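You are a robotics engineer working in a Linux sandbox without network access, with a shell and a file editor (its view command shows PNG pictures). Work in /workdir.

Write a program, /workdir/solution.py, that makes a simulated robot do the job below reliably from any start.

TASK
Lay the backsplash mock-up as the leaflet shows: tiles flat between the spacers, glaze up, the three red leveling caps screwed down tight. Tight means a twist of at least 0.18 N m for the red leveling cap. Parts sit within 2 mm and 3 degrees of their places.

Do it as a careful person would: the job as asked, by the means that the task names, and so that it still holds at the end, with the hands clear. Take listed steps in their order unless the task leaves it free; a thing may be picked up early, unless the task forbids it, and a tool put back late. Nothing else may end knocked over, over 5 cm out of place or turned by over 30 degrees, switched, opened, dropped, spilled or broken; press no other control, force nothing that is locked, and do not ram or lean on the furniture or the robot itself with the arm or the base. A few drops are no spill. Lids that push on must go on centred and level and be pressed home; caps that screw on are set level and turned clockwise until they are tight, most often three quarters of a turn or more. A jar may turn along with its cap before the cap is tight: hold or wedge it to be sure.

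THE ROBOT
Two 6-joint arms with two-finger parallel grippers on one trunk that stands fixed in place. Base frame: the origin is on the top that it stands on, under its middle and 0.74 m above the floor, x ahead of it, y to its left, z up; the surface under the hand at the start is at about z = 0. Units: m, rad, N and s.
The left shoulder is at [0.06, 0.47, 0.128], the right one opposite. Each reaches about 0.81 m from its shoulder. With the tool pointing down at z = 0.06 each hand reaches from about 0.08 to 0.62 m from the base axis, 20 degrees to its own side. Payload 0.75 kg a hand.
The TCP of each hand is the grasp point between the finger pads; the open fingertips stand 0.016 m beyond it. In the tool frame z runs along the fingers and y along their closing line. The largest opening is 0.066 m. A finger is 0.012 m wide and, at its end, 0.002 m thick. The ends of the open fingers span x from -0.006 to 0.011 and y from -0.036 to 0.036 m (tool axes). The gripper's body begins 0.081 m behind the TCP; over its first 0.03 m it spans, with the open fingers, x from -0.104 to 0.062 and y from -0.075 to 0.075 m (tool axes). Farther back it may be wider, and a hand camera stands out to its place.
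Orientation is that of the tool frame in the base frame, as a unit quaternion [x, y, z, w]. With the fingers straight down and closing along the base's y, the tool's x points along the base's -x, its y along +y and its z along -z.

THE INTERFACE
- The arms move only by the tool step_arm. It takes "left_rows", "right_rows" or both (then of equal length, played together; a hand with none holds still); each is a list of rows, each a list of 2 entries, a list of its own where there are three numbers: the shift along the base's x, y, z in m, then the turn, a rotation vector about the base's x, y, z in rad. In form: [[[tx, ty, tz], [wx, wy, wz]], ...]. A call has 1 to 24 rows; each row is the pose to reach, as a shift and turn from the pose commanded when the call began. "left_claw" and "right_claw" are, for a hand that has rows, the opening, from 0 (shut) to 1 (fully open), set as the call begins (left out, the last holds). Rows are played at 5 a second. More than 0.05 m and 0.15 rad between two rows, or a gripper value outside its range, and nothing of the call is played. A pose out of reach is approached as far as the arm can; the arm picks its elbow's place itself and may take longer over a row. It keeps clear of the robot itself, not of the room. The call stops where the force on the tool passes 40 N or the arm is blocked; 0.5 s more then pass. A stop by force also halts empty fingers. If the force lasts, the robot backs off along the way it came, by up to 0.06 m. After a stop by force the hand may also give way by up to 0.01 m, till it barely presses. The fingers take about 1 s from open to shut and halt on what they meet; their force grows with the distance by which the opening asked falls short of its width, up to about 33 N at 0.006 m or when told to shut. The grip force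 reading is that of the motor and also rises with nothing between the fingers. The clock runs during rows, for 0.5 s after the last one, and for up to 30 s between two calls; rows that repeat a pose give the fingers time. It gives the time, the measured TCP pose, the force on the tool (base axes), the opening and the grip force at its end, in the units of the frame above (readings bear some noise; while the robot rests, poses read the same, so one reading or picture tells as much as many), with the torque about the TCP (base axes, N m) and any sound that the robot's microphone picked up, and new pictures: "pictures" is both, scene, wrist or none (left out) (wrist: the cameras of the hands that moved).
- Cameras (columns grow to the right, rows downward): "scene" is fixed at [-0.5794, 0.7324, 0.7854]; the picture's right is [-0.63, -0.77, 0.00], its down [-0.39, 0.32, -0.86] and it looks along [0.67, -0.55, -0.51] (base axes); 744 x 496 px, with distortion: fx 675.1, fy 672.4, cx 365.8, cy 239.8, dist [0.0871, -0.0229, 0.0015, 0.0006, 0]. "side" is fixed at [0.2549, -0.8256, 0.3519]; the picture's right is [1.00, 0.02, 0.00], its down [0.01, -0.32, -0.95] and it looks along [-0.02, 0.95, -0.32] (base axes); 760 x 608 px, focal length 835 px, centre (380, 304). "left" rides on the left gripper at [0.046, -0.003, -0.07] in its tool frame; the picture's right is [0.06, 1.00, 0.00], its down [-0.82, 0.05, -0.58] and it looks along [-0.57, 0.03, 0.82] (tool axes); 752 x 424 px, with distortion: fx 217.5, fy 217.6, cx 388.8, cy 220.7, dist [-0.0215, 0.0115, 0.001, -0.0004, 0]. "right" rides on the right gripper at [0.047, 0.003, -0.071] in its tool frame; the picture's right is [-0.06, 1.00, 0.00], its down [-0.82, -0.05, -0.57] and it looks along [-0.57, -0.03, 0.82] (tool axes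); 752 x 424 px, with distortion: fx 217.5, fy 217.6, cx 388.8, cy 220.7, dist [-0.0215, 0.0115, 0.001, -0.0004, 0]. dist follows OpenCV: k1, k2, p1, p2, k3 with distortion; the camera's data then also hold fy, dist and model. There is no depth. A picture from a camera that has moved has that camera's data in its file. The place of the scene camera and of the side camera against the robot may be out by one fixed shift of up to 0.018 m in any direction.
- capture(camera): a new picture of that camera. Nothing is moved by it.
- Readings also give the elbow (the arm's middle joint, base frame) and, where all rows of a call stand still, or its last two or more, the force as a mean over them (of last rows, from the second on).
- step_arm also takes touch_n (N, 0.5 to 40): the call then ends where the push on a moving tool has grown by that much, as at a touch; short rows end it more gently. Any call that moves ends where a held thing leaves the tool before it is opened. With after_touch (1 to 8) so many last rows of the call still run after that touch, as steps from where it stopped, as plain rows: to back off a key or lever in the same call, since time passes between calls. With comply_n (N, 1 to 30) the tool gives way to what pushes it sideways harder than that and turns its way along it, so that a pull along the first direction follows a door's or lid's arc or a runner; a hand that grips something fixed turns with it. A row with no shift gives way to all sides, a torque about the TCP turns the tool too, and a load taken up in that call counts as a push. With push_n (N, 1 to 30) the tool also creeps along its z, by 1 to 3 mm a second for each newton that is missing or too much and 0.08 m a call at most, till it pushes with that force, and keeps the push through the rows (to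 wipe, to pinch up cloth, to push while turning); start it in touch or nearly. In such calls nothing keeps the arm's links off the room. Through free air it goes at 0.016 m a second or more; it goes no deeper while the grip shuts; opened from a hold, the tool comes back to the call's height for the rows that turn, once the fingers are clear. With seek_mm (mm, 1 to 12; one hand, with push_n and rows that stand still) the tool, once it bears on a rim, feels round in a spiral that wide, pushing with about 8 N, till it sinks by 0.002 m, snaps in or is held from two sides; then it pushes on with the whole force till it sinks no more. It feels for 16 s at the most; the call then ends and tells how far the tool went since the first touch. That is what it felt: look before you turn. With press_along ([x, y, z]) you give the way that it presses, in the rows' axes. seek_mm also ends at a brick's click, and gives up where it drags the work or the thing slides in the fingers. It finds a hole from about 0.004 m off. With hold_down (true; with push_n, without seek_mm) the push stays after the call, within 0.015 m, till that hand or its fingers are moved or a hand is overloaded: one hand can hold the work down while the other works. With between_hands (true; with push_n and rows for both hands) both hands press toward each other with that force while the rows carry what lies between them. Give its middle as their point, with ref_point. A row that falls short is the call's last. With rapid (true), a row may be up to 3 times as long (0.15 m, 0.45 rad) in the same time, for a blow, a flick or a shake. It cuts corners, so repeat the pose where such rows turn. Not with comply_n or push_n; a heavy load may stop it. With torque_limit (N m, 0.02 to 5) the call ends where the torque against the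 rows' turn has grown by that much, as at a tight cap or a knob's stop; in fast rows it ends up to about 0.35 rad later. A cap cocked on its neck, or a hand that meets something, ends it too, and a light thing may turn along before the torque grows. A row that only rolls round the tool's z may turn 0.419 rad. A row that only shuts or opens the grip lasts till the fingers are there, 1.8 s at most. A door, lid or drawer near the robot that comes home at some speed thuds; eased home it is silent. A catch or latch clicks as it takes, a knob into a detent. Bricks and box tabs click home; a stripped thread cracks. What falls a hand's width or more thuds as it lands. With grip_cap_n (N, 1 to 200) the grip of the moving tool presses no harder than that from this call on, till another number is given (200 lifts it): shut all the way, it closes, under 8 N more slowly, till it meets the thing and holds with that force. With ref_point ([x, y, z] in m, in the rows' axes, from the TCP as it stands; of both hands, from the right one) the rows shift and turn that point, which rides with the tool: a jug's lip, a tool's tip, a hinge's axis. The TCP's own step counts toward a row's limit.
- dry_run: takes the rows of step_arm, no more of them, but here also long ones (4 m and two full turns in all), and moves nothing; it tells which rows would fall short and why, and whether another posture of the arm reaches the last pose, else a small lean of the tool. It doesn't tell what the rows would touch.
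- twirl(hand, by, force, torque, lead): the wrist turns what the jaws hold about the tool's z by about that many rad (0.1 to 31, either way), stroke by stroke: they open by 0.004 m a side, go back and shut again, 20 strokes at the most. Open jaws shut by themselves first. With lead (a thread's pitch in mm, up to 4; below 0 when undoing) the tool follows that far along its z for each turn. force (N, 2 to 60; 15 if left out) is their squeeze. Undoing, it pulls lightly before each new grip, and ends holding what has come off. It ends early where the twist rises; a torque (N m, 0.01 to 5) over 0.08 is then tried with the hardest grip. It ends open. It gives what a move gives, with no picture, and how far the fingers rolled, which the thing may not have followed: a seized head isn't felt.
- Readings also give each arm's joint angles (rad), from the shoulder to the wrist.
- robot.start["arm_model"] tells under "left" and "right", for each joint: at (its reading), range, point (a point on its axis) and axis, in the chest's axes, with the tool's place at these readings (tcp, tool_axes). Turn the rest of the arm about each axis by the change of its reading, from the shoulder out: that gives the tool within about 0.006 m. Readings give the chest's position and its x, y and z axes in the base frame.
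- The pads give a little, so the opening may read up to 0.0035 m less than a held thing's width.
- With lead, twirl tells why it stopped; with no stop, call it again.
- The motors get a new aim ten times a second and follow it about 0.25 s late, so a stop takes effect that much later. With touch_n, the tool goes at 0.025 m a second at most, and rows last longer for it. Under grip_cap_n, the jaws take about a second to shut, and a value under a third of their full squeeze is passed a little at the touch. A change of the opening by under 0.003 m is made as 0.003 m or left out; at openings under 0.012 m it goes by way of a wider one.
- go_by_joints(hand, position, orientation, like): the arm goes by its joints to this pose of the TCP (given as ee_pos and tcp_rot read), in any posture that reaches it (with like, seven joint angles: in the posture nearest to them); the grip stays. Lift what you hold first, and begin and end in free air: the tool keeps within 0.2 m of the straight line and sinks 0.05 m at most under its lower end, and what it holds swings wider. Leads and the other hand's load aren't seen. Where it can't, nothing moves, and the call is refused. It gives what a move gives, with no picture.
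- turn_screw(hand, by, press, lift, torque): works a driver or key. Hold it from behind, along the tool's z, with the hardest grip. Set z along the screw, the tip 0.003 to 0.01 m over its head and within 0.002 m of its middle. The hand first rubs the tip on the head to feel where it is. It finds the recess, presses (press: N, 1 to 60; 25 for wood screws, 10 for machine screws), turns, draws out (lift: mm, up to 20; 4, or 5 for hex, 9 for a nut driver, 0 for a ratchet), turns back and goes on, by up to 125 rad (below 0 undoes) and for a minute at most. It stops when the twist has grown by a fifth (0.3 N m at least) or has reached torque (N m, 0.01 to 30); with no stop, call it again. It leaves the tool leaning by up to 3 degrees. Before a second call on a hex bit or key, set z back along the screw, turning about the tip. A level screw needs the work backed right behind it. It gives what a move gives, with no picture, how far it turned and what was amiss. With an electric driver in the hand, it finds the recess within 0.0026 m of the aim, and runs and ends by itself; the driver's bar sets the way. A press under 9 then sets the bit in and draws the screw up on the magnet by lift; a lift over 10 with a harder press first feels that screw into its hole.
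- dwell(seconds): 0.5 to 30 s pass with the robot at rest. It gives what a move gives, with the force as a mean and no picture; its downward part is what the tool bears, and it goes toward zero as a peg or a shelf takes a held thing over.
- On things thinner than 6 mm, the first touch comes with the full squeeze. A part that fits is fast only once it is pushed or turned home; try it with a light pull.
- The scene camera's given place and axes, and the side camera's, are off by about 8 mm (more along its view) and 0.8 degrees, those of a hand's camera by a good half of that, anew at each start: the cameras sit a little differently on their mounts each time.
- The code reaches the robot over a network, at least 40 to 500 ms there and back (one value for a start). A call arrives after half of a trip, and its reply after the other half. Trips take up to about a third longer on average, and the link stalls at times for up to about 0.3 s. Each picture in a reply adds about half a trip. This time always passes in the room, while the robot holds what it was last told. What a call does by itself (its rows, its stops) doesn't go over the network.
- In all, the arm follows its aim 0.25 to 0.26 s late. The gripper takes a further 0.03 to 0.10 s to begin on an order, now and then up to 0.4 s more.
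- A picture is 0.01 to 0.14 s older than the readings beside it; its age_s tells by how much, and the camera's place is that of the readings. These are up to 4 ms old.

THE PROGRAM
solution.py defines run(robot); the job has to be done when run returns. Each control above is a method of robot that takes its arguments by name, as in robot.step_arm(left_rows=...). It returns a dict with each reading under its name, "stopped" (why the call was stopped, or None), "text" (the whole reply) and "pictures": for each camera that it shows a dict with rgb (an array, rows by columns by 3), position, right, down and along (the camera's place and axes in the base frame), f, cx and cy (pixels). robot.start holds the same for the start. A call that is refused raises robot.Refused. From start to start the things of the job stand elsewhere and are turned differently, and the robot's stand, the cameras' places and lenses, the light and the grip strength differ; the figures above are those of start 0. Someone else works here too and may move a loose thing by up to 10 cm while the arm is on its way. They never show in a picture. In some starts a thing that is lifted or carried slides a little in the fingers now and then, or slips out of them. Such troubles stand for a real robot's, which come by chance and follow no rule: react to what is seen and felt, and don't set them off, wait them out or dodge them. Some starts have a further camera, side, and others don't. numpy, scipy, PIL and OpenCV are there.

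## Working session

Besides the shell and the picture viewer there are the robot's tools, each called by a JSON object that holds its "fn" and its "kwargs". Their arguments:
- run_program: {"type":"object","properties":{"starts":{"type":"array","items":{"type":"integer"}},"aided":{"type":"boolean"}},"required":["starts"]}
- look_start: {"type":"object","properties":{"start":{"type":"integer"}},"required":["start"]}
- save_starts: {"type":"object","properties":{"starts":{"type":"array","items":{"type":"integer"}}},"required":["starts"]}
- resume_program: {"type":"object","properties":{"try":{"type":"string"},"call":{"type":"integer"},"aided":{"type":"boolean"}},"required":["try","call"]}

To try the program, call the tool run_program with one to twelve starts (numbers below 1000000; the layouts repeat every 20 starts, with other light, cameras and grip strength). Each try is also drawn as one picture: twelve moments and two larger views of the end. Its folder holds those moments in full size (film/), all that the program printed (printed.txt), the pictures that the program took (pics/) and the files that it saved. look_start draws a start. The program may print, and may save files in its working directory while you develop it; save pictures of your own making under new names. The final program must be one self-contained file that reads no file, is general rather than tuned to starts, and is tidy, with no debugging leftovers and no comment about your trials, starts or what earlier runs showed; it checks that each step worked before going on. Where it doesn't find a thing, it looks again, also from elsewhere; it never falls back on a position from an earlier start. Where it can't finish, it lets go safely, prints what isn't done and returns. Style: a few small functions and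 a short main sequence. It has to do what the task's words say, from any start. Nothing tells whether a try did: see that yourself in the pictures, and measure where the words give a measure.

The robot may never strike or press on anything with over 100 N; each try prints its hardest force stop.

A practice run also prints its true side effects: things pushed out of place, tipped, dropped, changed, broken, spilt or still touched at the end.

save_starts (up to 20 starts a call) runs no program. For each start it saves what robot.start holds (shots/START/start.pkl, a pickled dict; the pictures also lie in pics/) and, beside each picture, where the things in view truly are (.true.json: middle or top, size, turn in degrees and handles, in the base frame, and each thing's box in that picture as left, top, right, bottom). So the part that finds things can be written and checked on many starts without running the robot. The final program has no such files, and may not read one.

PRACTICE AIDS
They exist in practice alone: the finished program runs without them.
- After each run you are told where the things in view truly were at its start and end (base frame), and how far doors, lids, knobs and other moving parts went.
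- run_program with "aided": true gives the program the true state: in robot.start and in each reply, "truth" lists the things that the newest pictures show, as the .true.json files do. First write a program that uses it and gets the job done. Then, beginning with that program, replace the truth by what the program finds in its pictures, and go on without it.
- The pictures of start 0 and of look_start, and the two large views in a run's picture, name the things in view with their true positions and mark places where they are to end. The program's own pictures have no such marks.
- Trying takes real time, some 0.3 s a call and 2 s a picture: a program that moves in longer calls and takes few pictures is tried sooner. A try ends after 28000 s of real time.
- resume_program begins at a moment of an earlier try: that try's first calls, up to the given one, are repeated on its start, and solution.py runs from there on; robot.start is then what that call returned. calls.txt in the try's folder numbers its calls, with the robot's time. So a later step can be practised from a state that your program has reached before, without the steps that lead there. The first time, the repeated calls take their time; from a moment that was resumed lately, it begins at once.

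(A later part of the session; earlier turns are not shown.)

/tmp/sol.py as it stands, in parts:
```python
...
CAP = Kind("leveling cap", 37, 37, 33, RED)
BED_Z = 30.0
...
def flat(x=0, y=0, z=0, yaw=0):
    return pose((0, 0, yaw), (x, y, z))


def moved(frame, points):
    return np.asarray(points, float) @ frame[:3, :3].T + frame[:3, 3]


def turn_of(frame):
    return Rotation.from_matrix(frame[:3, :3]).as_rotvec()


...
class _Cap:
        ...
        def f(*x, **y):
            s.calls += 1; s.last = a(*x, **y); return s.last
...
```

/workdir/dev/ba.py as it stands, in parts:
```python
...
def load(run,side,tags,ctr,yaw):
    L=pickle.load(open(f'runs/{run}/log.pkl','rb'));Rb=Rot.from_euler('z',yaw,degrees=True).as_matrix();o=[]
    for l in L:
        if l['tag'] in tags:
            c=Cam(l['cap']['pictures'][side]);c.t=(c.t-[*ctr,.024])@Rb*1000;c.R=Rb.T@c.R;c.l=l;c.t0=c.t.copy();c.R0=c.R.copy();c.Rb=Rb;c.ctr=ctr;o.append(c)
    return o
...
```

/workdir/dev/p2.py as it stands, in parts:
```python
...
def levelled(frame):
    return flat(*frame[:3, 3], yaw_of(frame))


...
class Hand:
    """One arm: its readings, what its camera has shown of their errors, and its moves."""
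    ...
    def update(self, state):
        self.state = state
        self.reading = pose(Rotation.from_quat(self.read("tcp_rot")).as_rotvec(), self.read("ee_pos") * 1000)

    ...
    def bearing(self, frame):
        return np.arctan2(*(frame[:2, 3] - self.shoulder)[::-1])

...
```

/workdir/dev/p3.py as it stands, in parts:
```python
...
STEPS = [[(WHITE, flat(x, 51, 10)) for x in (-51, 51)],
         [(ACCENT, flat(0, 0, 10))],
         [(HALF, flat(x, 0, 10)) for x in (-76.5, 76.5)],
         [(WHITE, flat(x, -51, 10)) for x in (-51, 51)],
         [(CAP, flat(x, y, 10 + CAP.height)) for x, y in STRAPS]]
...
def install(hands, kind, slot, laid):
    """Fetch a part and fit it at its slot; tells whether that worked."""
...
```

View /workdir/start0/pics/000_scene.png

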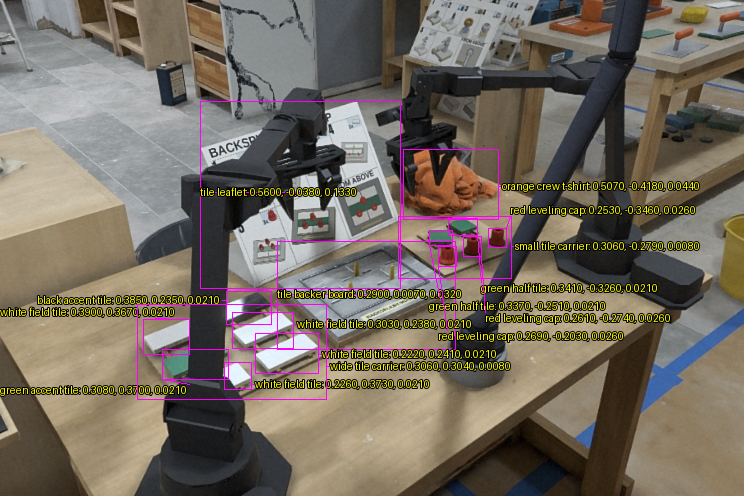

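```bash
cd /workdir; cat dev/e6.py; tail -n 75 runs/009_start0/printed.txt | cut -c1-200; tail -5 runs/009_start0/calls.txt
```

```text
def grip_on(kind):
    along, depth = {CAP.name: (0, 16), HALF.name: (3.7, 4.5)}.get(kind.name, (-22, 4.5))
    return flat(along, 0, TIP - depth) @ DOWN
def run(robot):
    log=pickle.load(open('/workdir/runs/007_start16/log.pkl','rb'))[7]
    say(list(robot.start))
    s0=pickle.load(open('/workdir/shots/16/start.pkl','rb'));now=robot.start;robot.start=s0
    L=Hand(robot,'left');L.mount=log['mount'];L.update(robot.dwell(seconds=.5))
    L.lean=moved(flat(yaw=-L.bearing(L.reading)),turn_of(log['pose']@inv(log['reading'])));L.drop=(log['reading']-log['pose'])[2,3]
    L.board=log['fits'][0][-1][0];slot=(51,51);sx=1;laid=[];turn=flat()
    def check(t):
        v=L.look();L.board=L.level(v,fit_board(v,L.board,laid,[(WHITE,t)],spread(1,1,2,2)).frame,BED_Z)
        t=fit_part(v,WHITE,t,spread(4,2,2,3)).frame;say('in slot',six(inv(L.board@flat(*slot,10))@t@turn));truth_on_board(v);return t
    t=check(log['fits'][1][-1][0])
    L.jaws(0)
    P=L.board@flat(slot[0]-12*sx,slot[1]-2,15)@turn@flat(3.7,0,TIP)@DOWN
    L.settle(above(P,8),1.5);L.settle(above(P,1),1.5);p0=L.pose
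    def rep(tag): say(tag,moved(inv(L.board),moved(L.pose,(3.7,0,TIP))),L.read('contact_force'),L.state['stopped'])
    rep('before')
    L.play(np.zeros((8,6)),push_n=3);rep('pressed');say(L.state['text'][:300])
    for d in [(-3*sx,0)]*5+[(0,-3)]*5:
        w=L.board[:3,:3]@[*d,0]
        L.play([np.r_[w*k/2,0,0,0] for k in (1,2,2)],push_n=3);rep('dragged %s'%(d,));v=L.look();truth_on_board(v)
    L.rise(L.pose[2,3]+35);rep('up');L.jaws(66)
    L.settle(above(L.board@flat(*slot,10)@turn@grip_on(WHITE),40),3)
    t=check(L.board@flat(*slot,10)@turn)
[231]  #29 c182 green half tile [231.1  21.6  99.4  -0.8  -7.9  -4.2] d [ 0.1  0.1  1.9 -0.4 -8.0  0.8] h61 0.54
[231] hold [ 0.5 -0.1  3.4 -0.6  8.5  0.4] 46.699999999999996
[231]  #29 c182 board [292.2  16.8  30.7   0.4  -0.2 -93.5] d [-0.8 -2.3  0.7  0.2  0.4  1.0] h464 0.91
[234]  #30 c185 green half tile [226.3  19.6  55.0   0.0   1.2  -3.4] d [-0.1  0.2  0.1  0.0  1.1  0.0] h44 0.49
[234] hold [ 0.4 -0.3  3.4 -0.5  7.3  0.4] 46.699999999999996
[234]  #30 c185 board [291.8  15.2  29.1  -0.4  -0.0 -93.5] d [ 1.0 -0.0 -0.9  0.0 -0.4  0.0] h367 0.85
[252]  #31 c199 board [294.7  15.7  30.2   0.5   0.1 -92.1] d [-3.0 -1.3  0.2 -0.1  0.5  0.0] h577 0.91
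[252] pick left green half tile 2.839863525093588
[252]  #32 c200 green half tile [230.1  14.0  44.2   0.4   1.2  -4.8] d [-0.7 -3.3 -0.8  0.3  1.2 -2.8] h124 1.00
[257]  #33 c205 green half tile [230.4  13.7  44.8   0.7   1.1  -4.3] d [ 0.3 -0.2  0.7  0.3 -0.1  0.5] h114 0.92
[260] miss 0.9564165403007524 [-0.6  0.7 -0.1]
[263]  #34 c210 green half tile [229.3  14.2  51.7   1.5  -0.1  -4.2] d [-0.5  0.0  1.3  0.2 -1.2  0.1] h57 0.50
[263] hold [-1.3  0.0  1.3  0.3  1.2 -0.0] 46.9
[269]  #35 c214 green half tile [296.7  99.0  98.0   0.1   1.2 -92.4] d [ 0.0  0.1 -0.0 -1.3  0.2 -0.1] h75 0.65
[269] hold [-1.3 -0.2  1.3 -1.0  1.1 -0.1] 46.9
[269]  #35 c214 board [297.3  11.1  29.7  -0.3  -0.4 -91.7] d [ 3.8  2.6 -0.3  0.4 -0.3  0.4] h409 0.91
[274]  #36 c219 green half tile [297.7  92.6  81.7  -0.1  -0.3 -91.6] d [-0.0  0.0  0.1 -0.1  0.0 -0.0] h81 0.71
[274] hold [-1.3 -0.2  1.4 -1.1  1.1 -0.2] 46.9
[274]  #36 c219 board [296.9  11.7  29.7   0.0  -0.1 -91.5] d [-0.2  0.0 -0.3  0.1  0.0  0.2] h412 0.91
[278] miss 0.7456752060690564 [-6.3 -2.8  9.2 -0.3  0.1  0.1]
[290] dragged [0.2 5.9 4.1] from [-2.3  0.2  5.0] [ 1.0 -2.9  7.2]
[293] dragged [11.1  8.1  1.7] from [-2.3  0.2  5.0] [ 2.2 -4.0 10.2]
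[298]  #37 c235 board [296.9  11.3  30.1  -0.0   0.1 -91.6] d [ 0.4  0.0  0.1 -0.1 -0.0 -0.1] h522 0.87
[298]  #37 c235 green half tile [299.3  87.5  40.3   0.3   0.5 -91.7] d [ 0.3  0.1  0.3 -0.5  0.3 -0.1] h119 0.97
[298]  #37 c235 green half tile [299.3  87.5  40.5   0.5   0.6 -91.7] d [ 0.2  0.1 -2.5 -0.6  0.5 -0.1] h118 0.96
[298]    truth white field tile [-51.1  51.8   5.0] 0.0 0
[298]    truth white field tile [50.2 51.9  5.0] 0.0 0
[298]    truth green accent tile [0.6 0.3 5.0] 0.0 0
[298]    truth green half tile [-75.5  -0.0   5.0] -90.0 0
[298] in slot [ 0.3  0.1  0.3 -0.5  0.3 -0.1]
[298] ===== green half tile [76.5  0.0] [np.float64(600.3805133805255), np.float64(488.47666606684936)]
[304]  #38 c239 green half tile [ 344.1 -322.2   24.3    0.4    0.1   83.6] d [ 0.1 -0.4  0.3  0.1 -0.3 -1.4] h124 1.00
[304]  #38 c239 leveling cap [ 255.1 -340.5   48.2   -0.4   -0.6    0.0] d [ 0.1 -0.5  1.2 -0.4 -0.6  0.0] h67 1.00
[304]  #38 c239 leveling cap [ 263.1 -270.3   48.5    0.4   -0.3   -0.0] d [ 1.1  0.7  1.5  0.4 -0.3 -0.0] h68 1.00
[304]  #38 c239 leveling cap [ 271.2 -199.8   47.7    1.3   -0.8   -0.0] d [ 0.2  0.2  0.7  1.3 -0.8 -0.0] h68 1.00
[304] pick right green half tile 0.585446874849394
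[307]  #39 c241 green half tile [ 342.9 -322.5   25.5    0.3    1.1   -5.4] d [-1.2 -0.4  1.2 -0.2  1.0  1.0] h124 1.00
[308]  #40 c243 green half tile [ 342.2 -321.8   26.3    1.2    1.5   -4.9] d [-0.8  0.6  0.7  0.8  0.5  0.4] h123 1.00
[313] miss 0.9001581743282117 [ 0.8 -0.3  0.9]
[316]  #41 c250 green half tile [ 340.8 -322.1   38.2    0.6    1.5   -4.8] d [-0.0 -0.0 -0.0 -0.3 -0.3  0.1] h85 0.74
[316] hold [ 0.7 -0.0  0.9 -0.4  0.1 -0.1] 46.9
[324]  #42 c256 green half tile [285.1 -68.0  96.9  -0.2   0.3  85.9] d [-0.0 -0.1 -0.4  0.4  0.1 -0.6] h29 0.26
[324] TROUBLE the green half tile has slipped in the fingers
[344]  #43 c268 green half tile [ 326.6 -297.2   47.0    0.0    1.0   67.6] d [-2.1  1.7  1.0  0.9  0.5  7.6] h43 0.35
[344]  #43 c268 green half tile [303.0  95.6  34.7   1.2   0.0  86.3] d [-8.5  4.5 14.7  0.1 -1.2  1.3] h122 0.99
[349]  #44 c271 green half tile [293.1  -3.4  47.0  -0.0   0.1  50.7] d [-1.8  1.8  1.0  0.0  0.1  0.7] h20 0.16
[352]  #45 c274 green half tile [ 342.6 -321.8   25.4   -0.1   -0.1   83.3] d [ 0.4  1.1  1.4 -0.1  0.1 -1.7] h124 1.00
[352]  #45 c274 leveling cap [ 262.9 -270.1   48.3    0.1   -0.4   -0.0] d [ 0.9 -0.1  1.3  0.1 -0.4 -0.0] h68 1.00
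[352]  #45 c274 leveling cap [ 254.9 -340.2   49.3   -0.7   -0.4    0.0] d [-0.1 -0.2  2.3 -0.7 -0.4  0.0] h67 1.00
[352]  #45 c274 leveling cap [ 270.8 -199.7   47.9    1.2   -0.7   -0.0] d [ 0.8 -0.7  0.9  1.2 -0.7 -0.0] h69 1.00
[352] pick right green half tile 0.5929790122307916
[356]  #46 c277 green half tile [ 341.8 -321.7   26.1    0.3    1.1   -5.4] d [-0.8  0.0  0.6  0.2  1.2  1.3] h124 1.00
[358]  #47 c280 green half tile [ 341.2 -321.2   26.2    0.6    1.6   -5.0] d [-0.7  0.4  0.1  0.3  0.6  0.3] h123 1.00
[363] miss 0.8352777125003072 [-0.2 -0.3 -0.8]
[365]  #48 c287 green half tile [ 340.6 -319.9   40.0    1.2    1.3   -4.9] d [ 0.1 -0.1 -0.1  0.6 -0.1  0.1] h87 0.75
[365] hold [-0.1  0.1 -0.9  0.4 -0.4  0.0] 46.699999999999996
[374]  #49 c293 green half tile [283.8 -67.6  94.8   0.4   0.1  85.6] d [-0.1 -0.1 -0.3  0.2 -0.4 -0.5] h32 0.28
[374] TROUBLE the green half tile has slipped in the fingers
[395]  #50 c307 green half tile [ 325.4 -296.7   46.3    0.3    1.0   68.4] d [-2.3  1.0  0.3  1.0  0.3  8.4] h40 0.32
[395]  #50 c307 green half tile [302.8  95.8  34.5   1.2  -0.4  86.0] d [-8.3  4.7 14.5 -0.3 -1.2  1.0] h120 0.97
[400]  #51 c310 green half tile [293.6  -9.8  45.1  -0.0   0.2  50.8] d [-4.5 -0.7 -0.9  0.1  0.1  0.8] h18 0.15
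[404]  #52 c313 green half tile [ 340.9 -321.8   25.5   -0.1    0.2   83.5] d [ 0.2  0.8  1.5  0.2  0.1 -1.5] h124 1.00
[404]  #52 c313 leveling cap [ 262.7 -270.5   49.0    0.3   -0.6   -0.0] d [ 0.7  0.5  2.0  0.3 -0.6 -0.0] h67 1.00
[404]  #52 c313 leveling cap [ 254.9 -340.5   49.0   -0.5   -0.4    0.0] d [-0.1 -0.5  2.0 -0.5 -0.4  0.0] h67 1.00
[404]  #52 c313 leveling cap [ 270.9 -199.8   47.5    0.9   -0.7   -0.0] d [ 0.9  0.2  0.5  0.9 -0.7 -0.0] h68 0.99
[404] pick right green half tile 0.5923382798246428
[407]  #53 c315 green half tile [ 340.5 -321.3   26.3    0.2    1.5   -5.4] d [-0.5  0.4  0.8  0.2  1.3  1.1] h124 1.00
[408]  #54 c317 green half tile [ 339.8 -321.5   26.3    0.7    1.7   -5.1] d [-0.6 -0.2 -0.1  0.5  0.3  0.3] h122 0.99
[414] miss 0.7720905624826813 [ 0.1 -0.4  0.8]
[416]  #55 c325 green half tile [ 339.0 -321.7   39.0    0.6    1.7   -4.7] d [-0.4 -0.1  0.0 -0.1 -0.2 -0.1] h85 0.75
[416] hold [-0.4  0.1  0.8 -0.0  0.1  0.0] 46.699999999999996
[425]  #56 c331 green half tile [285.0 -68.9  95.2  -0.3   0.5  86.0] d [-0.2 -0.0 -0.4  0.3 -0.0 -0.2] h29 0.26
[425] TROUBLE the green half tile has slipped in the fingers
not done
[442] real 619 cpu 16
338 436.7 s step_arm
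339 438.2 s step_arm
340 439.5 s step_arm
341 441.0 s step_arm
342 442.5 s step_arm
```

```bash
cd /workdir; cat tab.txt | cut -c1-250 | head -50; cat dev/mont.py; cat dev/tv.py
```

```text
== start 0 ['scene', 'right', 'left', 'side'] [0.3326, 0.1167, 0.2216] [0.2661, -0.1117, 0.2223] [0.0, 0.0001, 0.1279] [0.06, 0.47, -0.048] [0.06, -0.47, -0.048]
   black accent tile [0.385, 0.235, 0.021] [0.099, 0.048, 0.01] -92.0 0
   green accent tile [0.308, 0.37, 0.021] [0.099, 0.048, 0.01] -92.0 0
   green half tile [0.337, -0.251, 0.021] [0.048, 0.048, 0.01] 140.0 0
   green half tile [0.341, -0.326, 0.021] [0.048, 0.048, 0.01] -96.0 0
   orange crew t-shirt [0.507, -0.418, 0.044] None None None
   red leveling cap [0.253, -0.346, 0.026] [0.037, 0.037, 0.033] -96.0 0
   red leveling cap [0.261, -0.274, 0.026] [0.037, 0.037, 0.033] -96.0 0
   red leveling cap [0.269, -0.203, 0.026] [0.037, 0.037, 0.033] -96.0 0
   small tile carrier [0.306, -0.279, 0.008] [0.22, 0.17, 0.016] -96.0 0
   tile backer board [0.29, 0.007, 0.032] [0.28, 0.22, 0.063] -94.0 0
   tile leaflet [0.56, -0.038, 0.133] [0.42, 0.193, 0.265] -86.0 0
   white field tile [0.222, 0.241, 0.021] [0.099, 0.048, 0.01] -92.0 0
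   white field tile [0.226, 0.373, 0.021] [0.099, 0.048, 0.01] -92.0 0
   white field tile [0.303, 0.238, 0.021] [0.099, 0.048, 0.01] -92.0 0
   white field tile [0.39, 0.367, 0.021] [0.099, 0.048, 0.01] -92.0 0
   wide tile carrier [0.306, 0.304, 0.008] [0.25, 0.23, 0.016] -92.0 0
== start 1 ['scene', 'right', 'left', 'side'] [0.3327, 0.1155, 0.2207] [0.2941, -0.1955, 0.2903] [-0.0001, -0.0001, 0.1279] [0.06, 0.47, -0.048] [0.06, -0.47, -0.048]
   black accent tile [0.432, 0.234, 0.021] [0.099, 0.048, 0.01] -90.0 0
   green accent tile [0.35, 0.366, 0.021] [0.099, 0.048, 0.01] -90.0 0
   green half tile [0.364, -0.339, 0.021] [0.048, 0.048, 0.01] -97.0 0
   green half tile [0.374, -0.253, 0.021] [0.048, 0.048, 0.01] -97.0 0
   orange crew t-shirt [0.557, -0.418, 0.044] None None None
   red leveling cap [0.276, -0.357, 0.026] [0.037, 0.037, 0.033] -97.0 0
   red leveling cap [0.284, -0.286, 0.026] [0.037, 0.037, 0.033] -97.0 0
   red leveling cap [0.293, -0.215, 0.026] [0.037, 0.037, 0.033] -97.0 0
   small tile carrier [0.329, -0.291, 0.008] [0.22, 0.17, 0.016] -97.0 0
   tile backer board [0.329, 0.011, 0.032] [0.28, 0.22, 0.063] -93.0 0
   tile leaflet [0.583, 0.024, 0.133] [0.42, 0.193, 0.265] -90.0 0
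   white field tile [0.268, 0.234, 0.021] [0.099, 0.048, 0.01] -90.0 0
   white field tile [0.268, 0.366, 0.021] [0.099, 0.048, 0.01] -90.0 0
   white field tile [0.35, 0.234, 0.021] [0.099, 0.048, 0.01] -90.0 0
   white field tile [0.432, 0.366, 0.021] [0.099, 0.048, 0.01] -90.0 0
   wide tile carrier [0.35, 0.3, 0.008] [0.25, 0.23, 0.016] -90.0 0
== start 2 ['scene', 'right', 'left', 'side'] [0.2785, 0.0739, 0.2681] [0.3577, -0.2144, 0.2225] [-0.0001, -0.0, 0.1279] [0.06, 0.47, -0.048] [0.06, -0.47, -0.048]
   black accent tile [0.439, 0.229, 0.021] [0.099, 0.048, 0.01] -91.0 0
   green accent tile [0.359, 0.361, 0.021] [0.099, 0.048, 0.01] -91.0 0
   green half tile [0.376, -0.229, 0.021] [0.048, 0.048, 0.01] -86.0 0
   green half tile [0.382, -0.315, 0.021] [0.048, 0.048, 0.01] -86.0 0
   orange crew t-shirt [0.557, -0.418, 0.044] None None None
   red leveling cap [0.28, -0.364, 0.026] [0.037, 0.037, 0.033] 78.0 0
   red leveling cap [0.289, -0.206, 0.026] [0.037, 0.037, 0.033] -86.0 0
   red leveling cap [0.294, -0.278, 0.026] [0.037, 0.037, 0.033] -86.0 0
   small tile carrier [0.339, -0.275, 0.008] [0.22, 0.17, 0.016] -86.0 0
   tile backer board [0.317, -0.005, 0.032] [0.28, 0.22, 0.063] 176.0 0
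   tile leaflet [0.609, 0.056, 0.133] [0.42, 0.193, 0.265] -88.0 0
   white field tile [0.275, 0.23, 0.021] [0.099, 0.048, 0.01] -91.0 0
   white field tile [0.277, 0.362, 0.021] [0.099, 0.048, 0.01] -91.0 0
   white field tile [0.357, 0.229, 0.021] [0.099, 0.048, 0.01] -91.0 0
   white field tile [0.441, 0.361, 0.021] [0.099, 0.048, 0.01] -91.0 0
import sys,cv2,numpy as np,glob
def mont(ims,out,cols=2,scale=1,labels=None):
    o=[]
    for i,im in enumerate(ims):
        if isinstance(im,str): 
            lab=im.split('/')[-1]; im=cv2.imread(im)
        else: lab=str(i)
        if labels: lab=labels[i]
        im=cv2.resize(im,None,fx=scale,fy=scale,interpolation=cv2.INTER_CUBIC if scale>1 else cv2.INTER_AREA).copy()
        cv2.putText(im,lab,(4,16),0,0.5,(0,0,0),3);cv2.putText(im,lab,(4,16),0,0.5,(0,255,255),1); o.append(im)
    h=max(i.shape[0] for i in o);w=max(i.shape[1] for i in o)
    o=[np.pad(i,((0,h-i.shape[0]),(0,w-i.shape[1]),(0,0))) for i in o]
    while len(o)%cols:o.append(o[0]*0)
    cv2.imwrite(out,np.vstack([np.hstack(o[i:i+cols]) for i in range(0,len(o),cols)]))
if __name__=='__main__':
    mont(sys.argv[4:],sys.argv[1],int(sys.argv[2]),float(sys.argv[3]))
import sys,pickle,json,time; sys.path.insert(0,'dev')
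from p1 import *
from mont import mont
np.set_printoptions(suppress=True,linewidth=200,precision=2)
def reading(d,side):
    T=np.eye(4);T[:3,:3]=Rotation.from_quat(d[side+'_tcp_rot']).as_matrix();T[:3,3]=np.array(d[side+'_ee_pos'])*1000;return T
def campose(p):
    T=np.eye(4);u,_,v=np.linalg.svd(np.array([p['right'],p['down'],p['along']],float).T);T[:3,:3]=u@v;T[:3,3]=np.array(p['position'])*1000;return T
def draw(view,items,sc=2):
    im=view.rgb[:,:,::-1]*(0.6+0.4*view.free[...,None]);im=cv2.resize(im.clip(0,255).astype(np.uint8),None,fx=sc,fy=sc,interpolation=cv2.INTER_CUBIC)
    for T,e,col in items:
        for u in view.pixels(moved(inv(view.camera)@T,e[:,:3])):
            cv2.circle(im,tuple(np.round(((u+.5)*sc-.5)*16).astype(int)),12,col,-1,cv2.LINE_AA,4)
    return im
def eye(v,T): return moved(inv(T),v.camera[:3,3])
if __name__=='__main__':
    ims=[]
    for s in range(20):
        d=pickle.load(open(f'shots/{s}/start.pkl','rb'))
        for side in('left','right'):
            t0=time.time();p=d['pictures'][side];Xn=inv(reading(d,side))@campose(p);w=d[side+'_opening']*1000
            v=View(p);m=fit_mount([(v,w)],Xn);t1=time.time()
            v.camera=reading(d,side)@m.frame;v.hide_fingers(m.frame,w)
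            g=search_board(v,(320,0));t2=time.time();b=fit_board(v,g,[],[],spread(4,3,8,12));t3=time.time()
            tr=[t for t in json.load(open(f'shots/{s}/pics/000_right.true.json'))['things'] if 'backer' in t['name']][0]
            print(s,side[0],np.degrees(turn_of(m.frame@inv(Xn))),(m.frame-Xn)[:3,3].round(1),'%.2f'%m.share,'| board',(b.frame[:3,3]-[*np.array(tr['centre'][:2])*1000,28]).round(0),'yaw %.1f tilt %.1f hits %d %.2f'%(wrap(yaw_of(b.frame)-tr['yaw']*DEG)/DEG,tilt_of(b.frame)/DEG,b.hits,b.share),'t %.1f %.1f %.1f'%(t1-t0,t2-t1,t3-t2))
            if s<3: ims.append(draw(v,[(b.frame,board_edges(eye(v,b.frame)),(0,0,255)),(reading(d,side),finger_edges(w),(0,255,0))],1.3))
    mont(ims,'pics/a.png',2)
```

```bash
cd /workdir; cat > dev/res.py <<'EOF'

# ======== dev resume helper
def rebuild(robot, run_dir, call):
    log = [e for e in pickle.load(open('/workdir/runs/%s/log.pkl' % run_dir, 'rb')) if e['call'] <= call]
    n = int(run_dir.split('start')[1]) % 20
    now = robot.start
    robot.start = pickle.load(open('/workdir/shots/%d/start.pkl' % n, 'rb'))
    hands = [Hand(robot, 'left'), Hand(robot, 'right')]
    robot.calls = call
    for h in hands:
        mine = [e for e in log if e['side'] == h.side]; e = mine[-1]
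        h.mount = e['mount']; h.update(now)
        h.lean = moved(flat(yaw=-h.bearing(e['reading'])), turn_of(e['pose'] @ inv(e['reading']))); h.drop = (e['reading'] - e['pose'])[2, 3]
        b = [f for e in mine for f in e['fits'] if f[0] == 'board' and f[-1][2] > .55][-1]
        h.board = levelled(b[-1][0]); h.board[2, 3] = BED_Z
    return hands
EOF
cat > dev/e7.py <<'EOF'
def job(robot):
    hands = rebuild(robot, '009_start0', 235)
    laid = STEPS[0] + STEPS[1] + STEPS[2][:1]
    install(hands, CAP, STEPS[4][0][1], laid)
    robot.capture(camera='side')
_run = job
EOF
cat > build.sh <<'EOF'
cd /workdir; cat dev/p1.py dev/p2.py dev/p3.py dev/dbg.py dev/res.py $1 > solution.py; cp solution.py /tmp/sol.py; (cd /tmp; python -c "import sol")
EOF
sh build.sh dev/e7.py; sed -n 230,238p runs/009_start0/calls.txt
```

```text
230 290.2 s step_arm
231 293.1 s step_arm
232 294.4 s step_arm
233 296.5 s step_arm
234 297.8 s step_arm
235 298.0 s capture
236 299.9 s step_arm
237 303.4 s step_arm
238 304.3 s step_arm
```

{"fn": "resume_program", "kwargs": {"try": "009_start0", "call": 235, "aided": true}}

```text
start 0: the program ran to its end; ended at 456 s after 39 calls; force stops 0; side effects: none; picture: runs/010_start0/film.png
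truly, at the start (base frame, m): tile backer board middle [0.29, 0.007, 0.032], turned -94.0 degrees; white field tile middle [0.226, 0.373, 0.021], turned -92.0 degrees; white field tile middle [0.222, 0.241, 0.021], turned -92.0 degrees; white field tile middle [0.303, 0.238, 0.021], turned -92.0 degrees; white field tile middle [0.39, 0.367, 0.021], turned -92.0 degrees; green accent tile middle [0.308, 0.37, 0.021], turned -92.0 degrees; green half tile middle [0.337, -0.251, 0.021], turned 140.0 degrees; green half tile middle [0.341, -0.326, 0.021], turned -96.0 degrees; red leveling cap middle [0.269, -0.203, 0.026], turned -96.0 degrees; red leveling cap middle [0.261, -0.274, 0.026], turned -96.0 degrees; red leveling cap middle [0.253, -0.346, 0.026], turned -96.0 degrees; black accent tile middle [0.385, 0.235, 0.021], turned -92.0 degrees; small tile carrier middle [0.306, -0.279, 0.008], turned -96.0 degrees; wide tile carrier middle [0.306, 0.304, 0.008], turned -92.0 degrees; tile leaflet middle [0.56, -0.038, 0.133], turned -86.0 degrees; orange crew t-shirt middle [0.507, -0.418, 0.044], its own corners (two of the hem, then the upper outer ends) [[0.413, -0.425, 0.003], [0.517, -0.399, 0.002], [0.426, -0.546, 0.012], [0.438, -0.358, 0.001]], the middle of its top edge [0.617, -0.449, 0.005], 12% lying open
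truly, at the end (base frame, m): tile backer board middle [0.291, 0.007, 0.032], turned -93.0 degrees; white field tile middle [0.226, 0.373, 0.021], turned -92.0 degrees; white field tile middle [0.35, 0.055, 0.035], turned -93.0 degrees; white field tile middle [0.343, -0.047, 0.035], turned -93.0 degrees; white field tile middle [0.39, 0.367, 0.021], turned -92.0 degrees; green accent tile middle [0.296, 0.006, 0.035], turned -93.0 degrees; green half tile middle [0.3, 0.083, 0.035], turned -3.0 degrees; green half tile middle [0.341, -0.326, 0.021], turned -96.0 degrees; red leveling cap middle [0.321, 0.005, 0.064], turned 73.0 degrees; red leveling cap middle [0.261, -0.274, 0.026], turned -96.0 degrees; red leveling cap middle [0.253, -0.346, 0.026], turned -96.0 degrees; wide tile carrier middle [0.306, 0.304, 0.008], turned -92.0 degrees; tile leaflet middle [0.56, -0.038, 0.133], turned -86.0 degrees; black accent tile middle [0.385, 0.235, 0.021], turned -92.0 degrees; small tile carrier middle [0.306, -0.279, 0.008], turned -96.0 degrees
eft_contact_force: [-0.9, 0.0, -0.8]
left_mean force: [0.12, -0.1, -0.03]
left_moment: [0.01, 0.02, 0.01]
left_opening: 0.0659
left_grip_force: 0.0
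left_joint angles: [0.682, -0.272, 0.0, 1.799, -0.012, 1.58, 0.688]
left_elbow: [0.042, 0.485, 0.4329]
right_ee_pos: [0.3209, 0.0166, 0.0878]
right_tcp_rot: [0.8 ... 0.016]
right_contact_force: [1.5, 2.2, 2.0]
right_mean force: [1.23, 2.42, 1.32]
right_moment: [-0.04, 0.08, 0.04]
right_opening: 0.0659
right_grip_force: 0.1
right_joint angles: [1.094, 0.763, 0.0, 0.864, -0.04, 1.503, 2.979]
right_elbow: [0.1749, -0.2481, 0.3038]
chest position: [0.0, 0.0001, 0.1279]
chest axes: [[1.0, 0.0, 0.0], [0.0, 1.0, 0.0], [0.0, 0.0, 1.0]]
fingers rolled: 3.264
strokes: 4
[396]    truth white field tile [-51.0  51.7   5.0] 0.0 0
[396]    truth white field tile [51.2 50.0  5.0] 0.0 0
[396]    truth green accent tile [0.7 0.3 5.0] 0.0 0
[396]    truth green half tile [-76.4   0.3   5.0] -90.0 0
[396]    truth red leveling cap [ 0.4 25.3 34.0] -12.0 0
[451] STOP right the force on the tool changed by as much as was asked; the commanded pose is now the measured one
[451] twirled [   2.1   -0.5   49.9   -1.0    1.5 -150.3] bottom 59.9 [-1.1 -2.3 -1.0] [ 0.4 -0.8  0.0] 65.9
[451] {'stopped': 'the force on the tool changed by as much as was asked; the commanded pose is now the measured one', 't': 451.0, 'fingers rolled': 0.035, 'strokes': 2} t: 451.0
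left_ee_pos: [0.2815, 0.293, 0.247]
left_tcp_rot: [-0.002, 1.0, -0.007, 0.018]
left_contact_force: [-0.6, -0.1, -0.6]
left_moment: [-0.01, -0.03, 0.03]
left_opening: 0.0659
left_grip_force: 0.1
left_joint angles: [0.682, -0.272, 0.0, 1.799, -0.012, 1.58, 0.688]
left_elbow: [0.042, 0.485, 0.4329]
right_ee_pos: [0.3199, 0.0169, 0.1219]
right_tcp_rot: [0.733, 0.68, 0.011, 0.021]
right_contac ... , 0.0]
right_opening: 0.0659
right_grip_force: 0.1
right_joint angles: [1.098, 0.766, 0.0, 0.742, -0.047, 1.627, 2.738]
right_elbow: [0.1741, -0.2469, 0.3031]
chest position: [0.0, 0.0001, 0.1279]
chest axes: [[1.0, 0.0, 0.0], [0.0, 1.0, 0.0], [0.0, 0.0, 1.0]]
stopped: the force on the tool changed by as much as was asked; the commanded pose is now the measured one
fingers rolled: 0.035
strokes: 2
[451]    truth white field tile [-51.0  51.7   5.0] 0.0 0
[451]    truth white field tile [51.2 50.0  5.0] 0.0 0
[451]    truth green accent tile [0.7 0.3 5.0] 0.0 0
[451]    truth green half tile [-76.4   0.3   5.0] -90.0 0
[451]    truth red leveling cap [ 0.4 25.3 34.0] -14.0 0
[456] real 196 cpu 2
```

```bash
cd /workdir; grep -v "^left_\|^right_\|^chest\|truth white\|truth green" runs/010_start0/printed.txt | cut -c1-330; ls runs/010_start0/dbg runs/010_start0/pics; tail -40 runs/010_start0/calls.txt
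```

```text
[304]  #1 c239 leveling cap [ 254.4 -341.3   48.0   -0.8   -0.4    0.0] d [ 0.4 -0.3  1.0 -0.8 -0.4  0.0] h66 1.00
[304]  #1 c239 leveling cap [ 262.3 -271.2   48.1    0.0   -0.4   -0.0] d [ 0.3  0.8  1.1  0.0 -0.4 -0.0] h67 1.00
[304]  #1 c239 leveling cap [ 270.6 -200.6   46.3    0.9   -0.5   -0.0] d [ 0.6  0.4 -0.7  0.9 -0.5 -0.0] h68 1.00
[304]  #1 c239 green half tile [ 343.3 -323.5   23.7    0.2   -0.0   83.5] d [ 0.8  0.3 -0.3  0.0 -0.2 -1.5] h124 1.00
[304]  #1 c239 leveling cap [ 254.4 -341.3   48.0   -0.8   -0.4    0.0] d [ 0.4 -0.3  1.0 -0.8 -0.4  0.0] h66 1.00
[304]  #1 c239 leveling cap [ 262.3 -271.2   48.1    0.0   -0.4   -0.0] d [ 0.3  0.8  1.1  0.0 -0.4 -0.0] h67 1.00
[304] pick right leveling cap 0.139892132405933
[308]  #2 c241 leveling cap [ 267.0 -199.0   48.7    2.0   -1.0   60.0] d [-0.3  3.9  2.5  0.1 -1.2 -0.0] h65 1.00
[309]  #3 c243 leveling cap [ 266.1 -198.1   48.4    2.7   -1.7   60.0] d [ 0.3  1.2 -0.3 -0.2 -1.0  0.0] h65 1.00
[314] miss 1.1798440543673083 [0.9 0.8 0.7]
[317]  #4 c251 leveling cap [ 266.8 -197.5   62.9    2.6   -1.5   60.0] d [ 0.5 -0.0 -0.7  0.3  0.1  0.0] h55 1.00
[317] hold [ 1.7  0.0 -0.1  0.3 -0.1  0.2] 25.6
[322]  #5 c254 leveling cap [319.2  14.0 124.1   0.2  -0.8  56.6] d [ 0.1  0.0 -0.2  0.0 -0.1 -0.0] h55 1.00
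[322] hold [ 1.8  0.0 -0.3  0.4 -0.0  0.2] 25.6
[322]  #5 c254 board [292.6  14.9  30.0   0.0   0.2 -93.9] d [ 0.3  0.8 -0.0 -0.2 -0.0 -0.3] h376 0.88
[329]  #6 c261 leveling cap [318.5  13.3 109.0   0.5  -0.3  55.9] d [ 0.0 -0.0 -0.1  0.2 -0.0 -0.0] h55 1.00
[329] hold [ 1.8  0.1 -0.4  0.5 -0.0  0.2] 25.6
[329]  #6 c261 board [292.8  15.2  29.8  -0.0  -0.0 -93.7] d [-0.3 -0.3 -0.2  0.0 -0.0  0.1] h362 0.85
[331] over [ 0.4  0.5 28.6  0.1 -0.1  0.1] bottom 38.6 [0.6 1.6 2.0] [-0.9  0.8 -0.5] 25.6
[332] on [-0.4  0.2 16.5 -0.1  0.4  0.2] bottom 26.5 [-0.4 -1.0  1.3] [-0.9  1.2 -0.3] 25.6
[335] pushed [-0.5  0.6 16.0 -0.1  0.2  0.2] bottom 26.0 [-0.5  1.5 13.2] [-1.1  1.6  0.1] 25.6
[335]    truth red leveling cap [-1.2 26.2 36.0] -4.1 5
[396] twirled [   2.3   -1.0   15.8   -0.7    1.4 -163.9] bottom 25.8 [1.5 2.2 2.0] [-0.4  0.8  0.4] 65.9
[396] {'stopped': None, 't': 395.7, 'fingers rolled': 3.264, 'strokes': 4} t: 395.7
fingers rolled: 3.264
strokes: 4
[396]    truth red leveling cap [ 0.4 25.3 34.0] -12.0 0
[451] STOP right the force on the tool changed by as much as was asked; the commanded pose is now the measured one
[451] twirled [   2.1   -0.5   49.9   -1.0    1.5 -150.3] bottom 59.9 [-1.1 -2.3 -1.0] [ 0.4 -0.8  0.0] 65.9
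[451] {'stopped': 'the force on the tool changed by as much as was asked; the commanded pose is now the measured one', 't': 451.0, 'fingers rolled': 0.035, 'strokes': 2} t: 451.0
stopped: the force on the tool changed by as much as was asked; the commanded pose is now the measured one
fingers rolled: 0.035
strokes: 2
[451]    truth red leveling cap [ 0.4 25.3 34.0] -14.0 0
[456] real 196 cpu 2
runs/010_start0/dbg:
001.jpg
002.jpg
003.jpg
004.jpg
005.jpg
006.jpg
007.jpg
008.jpg
009.jpg

runs/010_start0/pics:
271_left.json
271_left.png
275_right.json
275_right.png
277_right.json
277_right.png
280_right.json
280_right.png
288_right.json
288_right.png
291_right.json
291_right.png
299_right.json
299_right.png
304_right.json
304_right.png
307_right.json
307_right.png
310_right.json
310_right.png
314_side.json
314_side.png
235 298.0 s capture
236 299.6 s step_arm
237 303.2 s step_arm
238 304.1 s step_arm
239 304.3 s capture
240 307.8 s step_arm
241 307.9 s capture
242 309.2 s step_arm
243 309.4 s capture
244 310.7 s step_arm
245 311.6 s step_arm
246 312.5 s step_arm
247 313.4 s step_arm
248 314.3 s step_arm
249 316.2 s step_arm
250 317.3 s step_arm
251 317.5 s capture
252 319.4 s step_arm
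253 322.0 s step_arm
254 322.2 s capture
255 323.9 s step_arm
256 325.0 s step_arm
257 325.9 s step_arm
258 326.8 s step_arm
259 327.7 s step_arm
260 328.6 s step_arm
261 328.8 s capture
262 330.3 s step_arm
263 331.2 s step_arm
264 332.4 s step_arm
265 335.1 s step_arm
266 335.3 s capture
267 395.7 s twirl
268 395.9 s capture
269 451.0 s twirl
270 451.2 s capture
271 452.7 s step_arm
272 454.2 s step_arm
273 455.5 s step_arm
274 455.7 s capture
```

```bash
cd /workdir; python dev/mont.py pics/a.png 2 0.85 runs/010_start0/dbg/00{3,4,6,7,8,9}.jpg; python - <<'EOF'
import cv2
im=cv2.imread('/workdir/runs/010_start0/pics/314_side.png');print(im.shape)
cv2.imwrite('/workdir/pics/b.png',cv2.resize(im[200:440,250:610],None,fx=3,fy=3,interpolation=cv2.INTER_CUBIC))
EOF
```

```text
(608, 760, 3)
```

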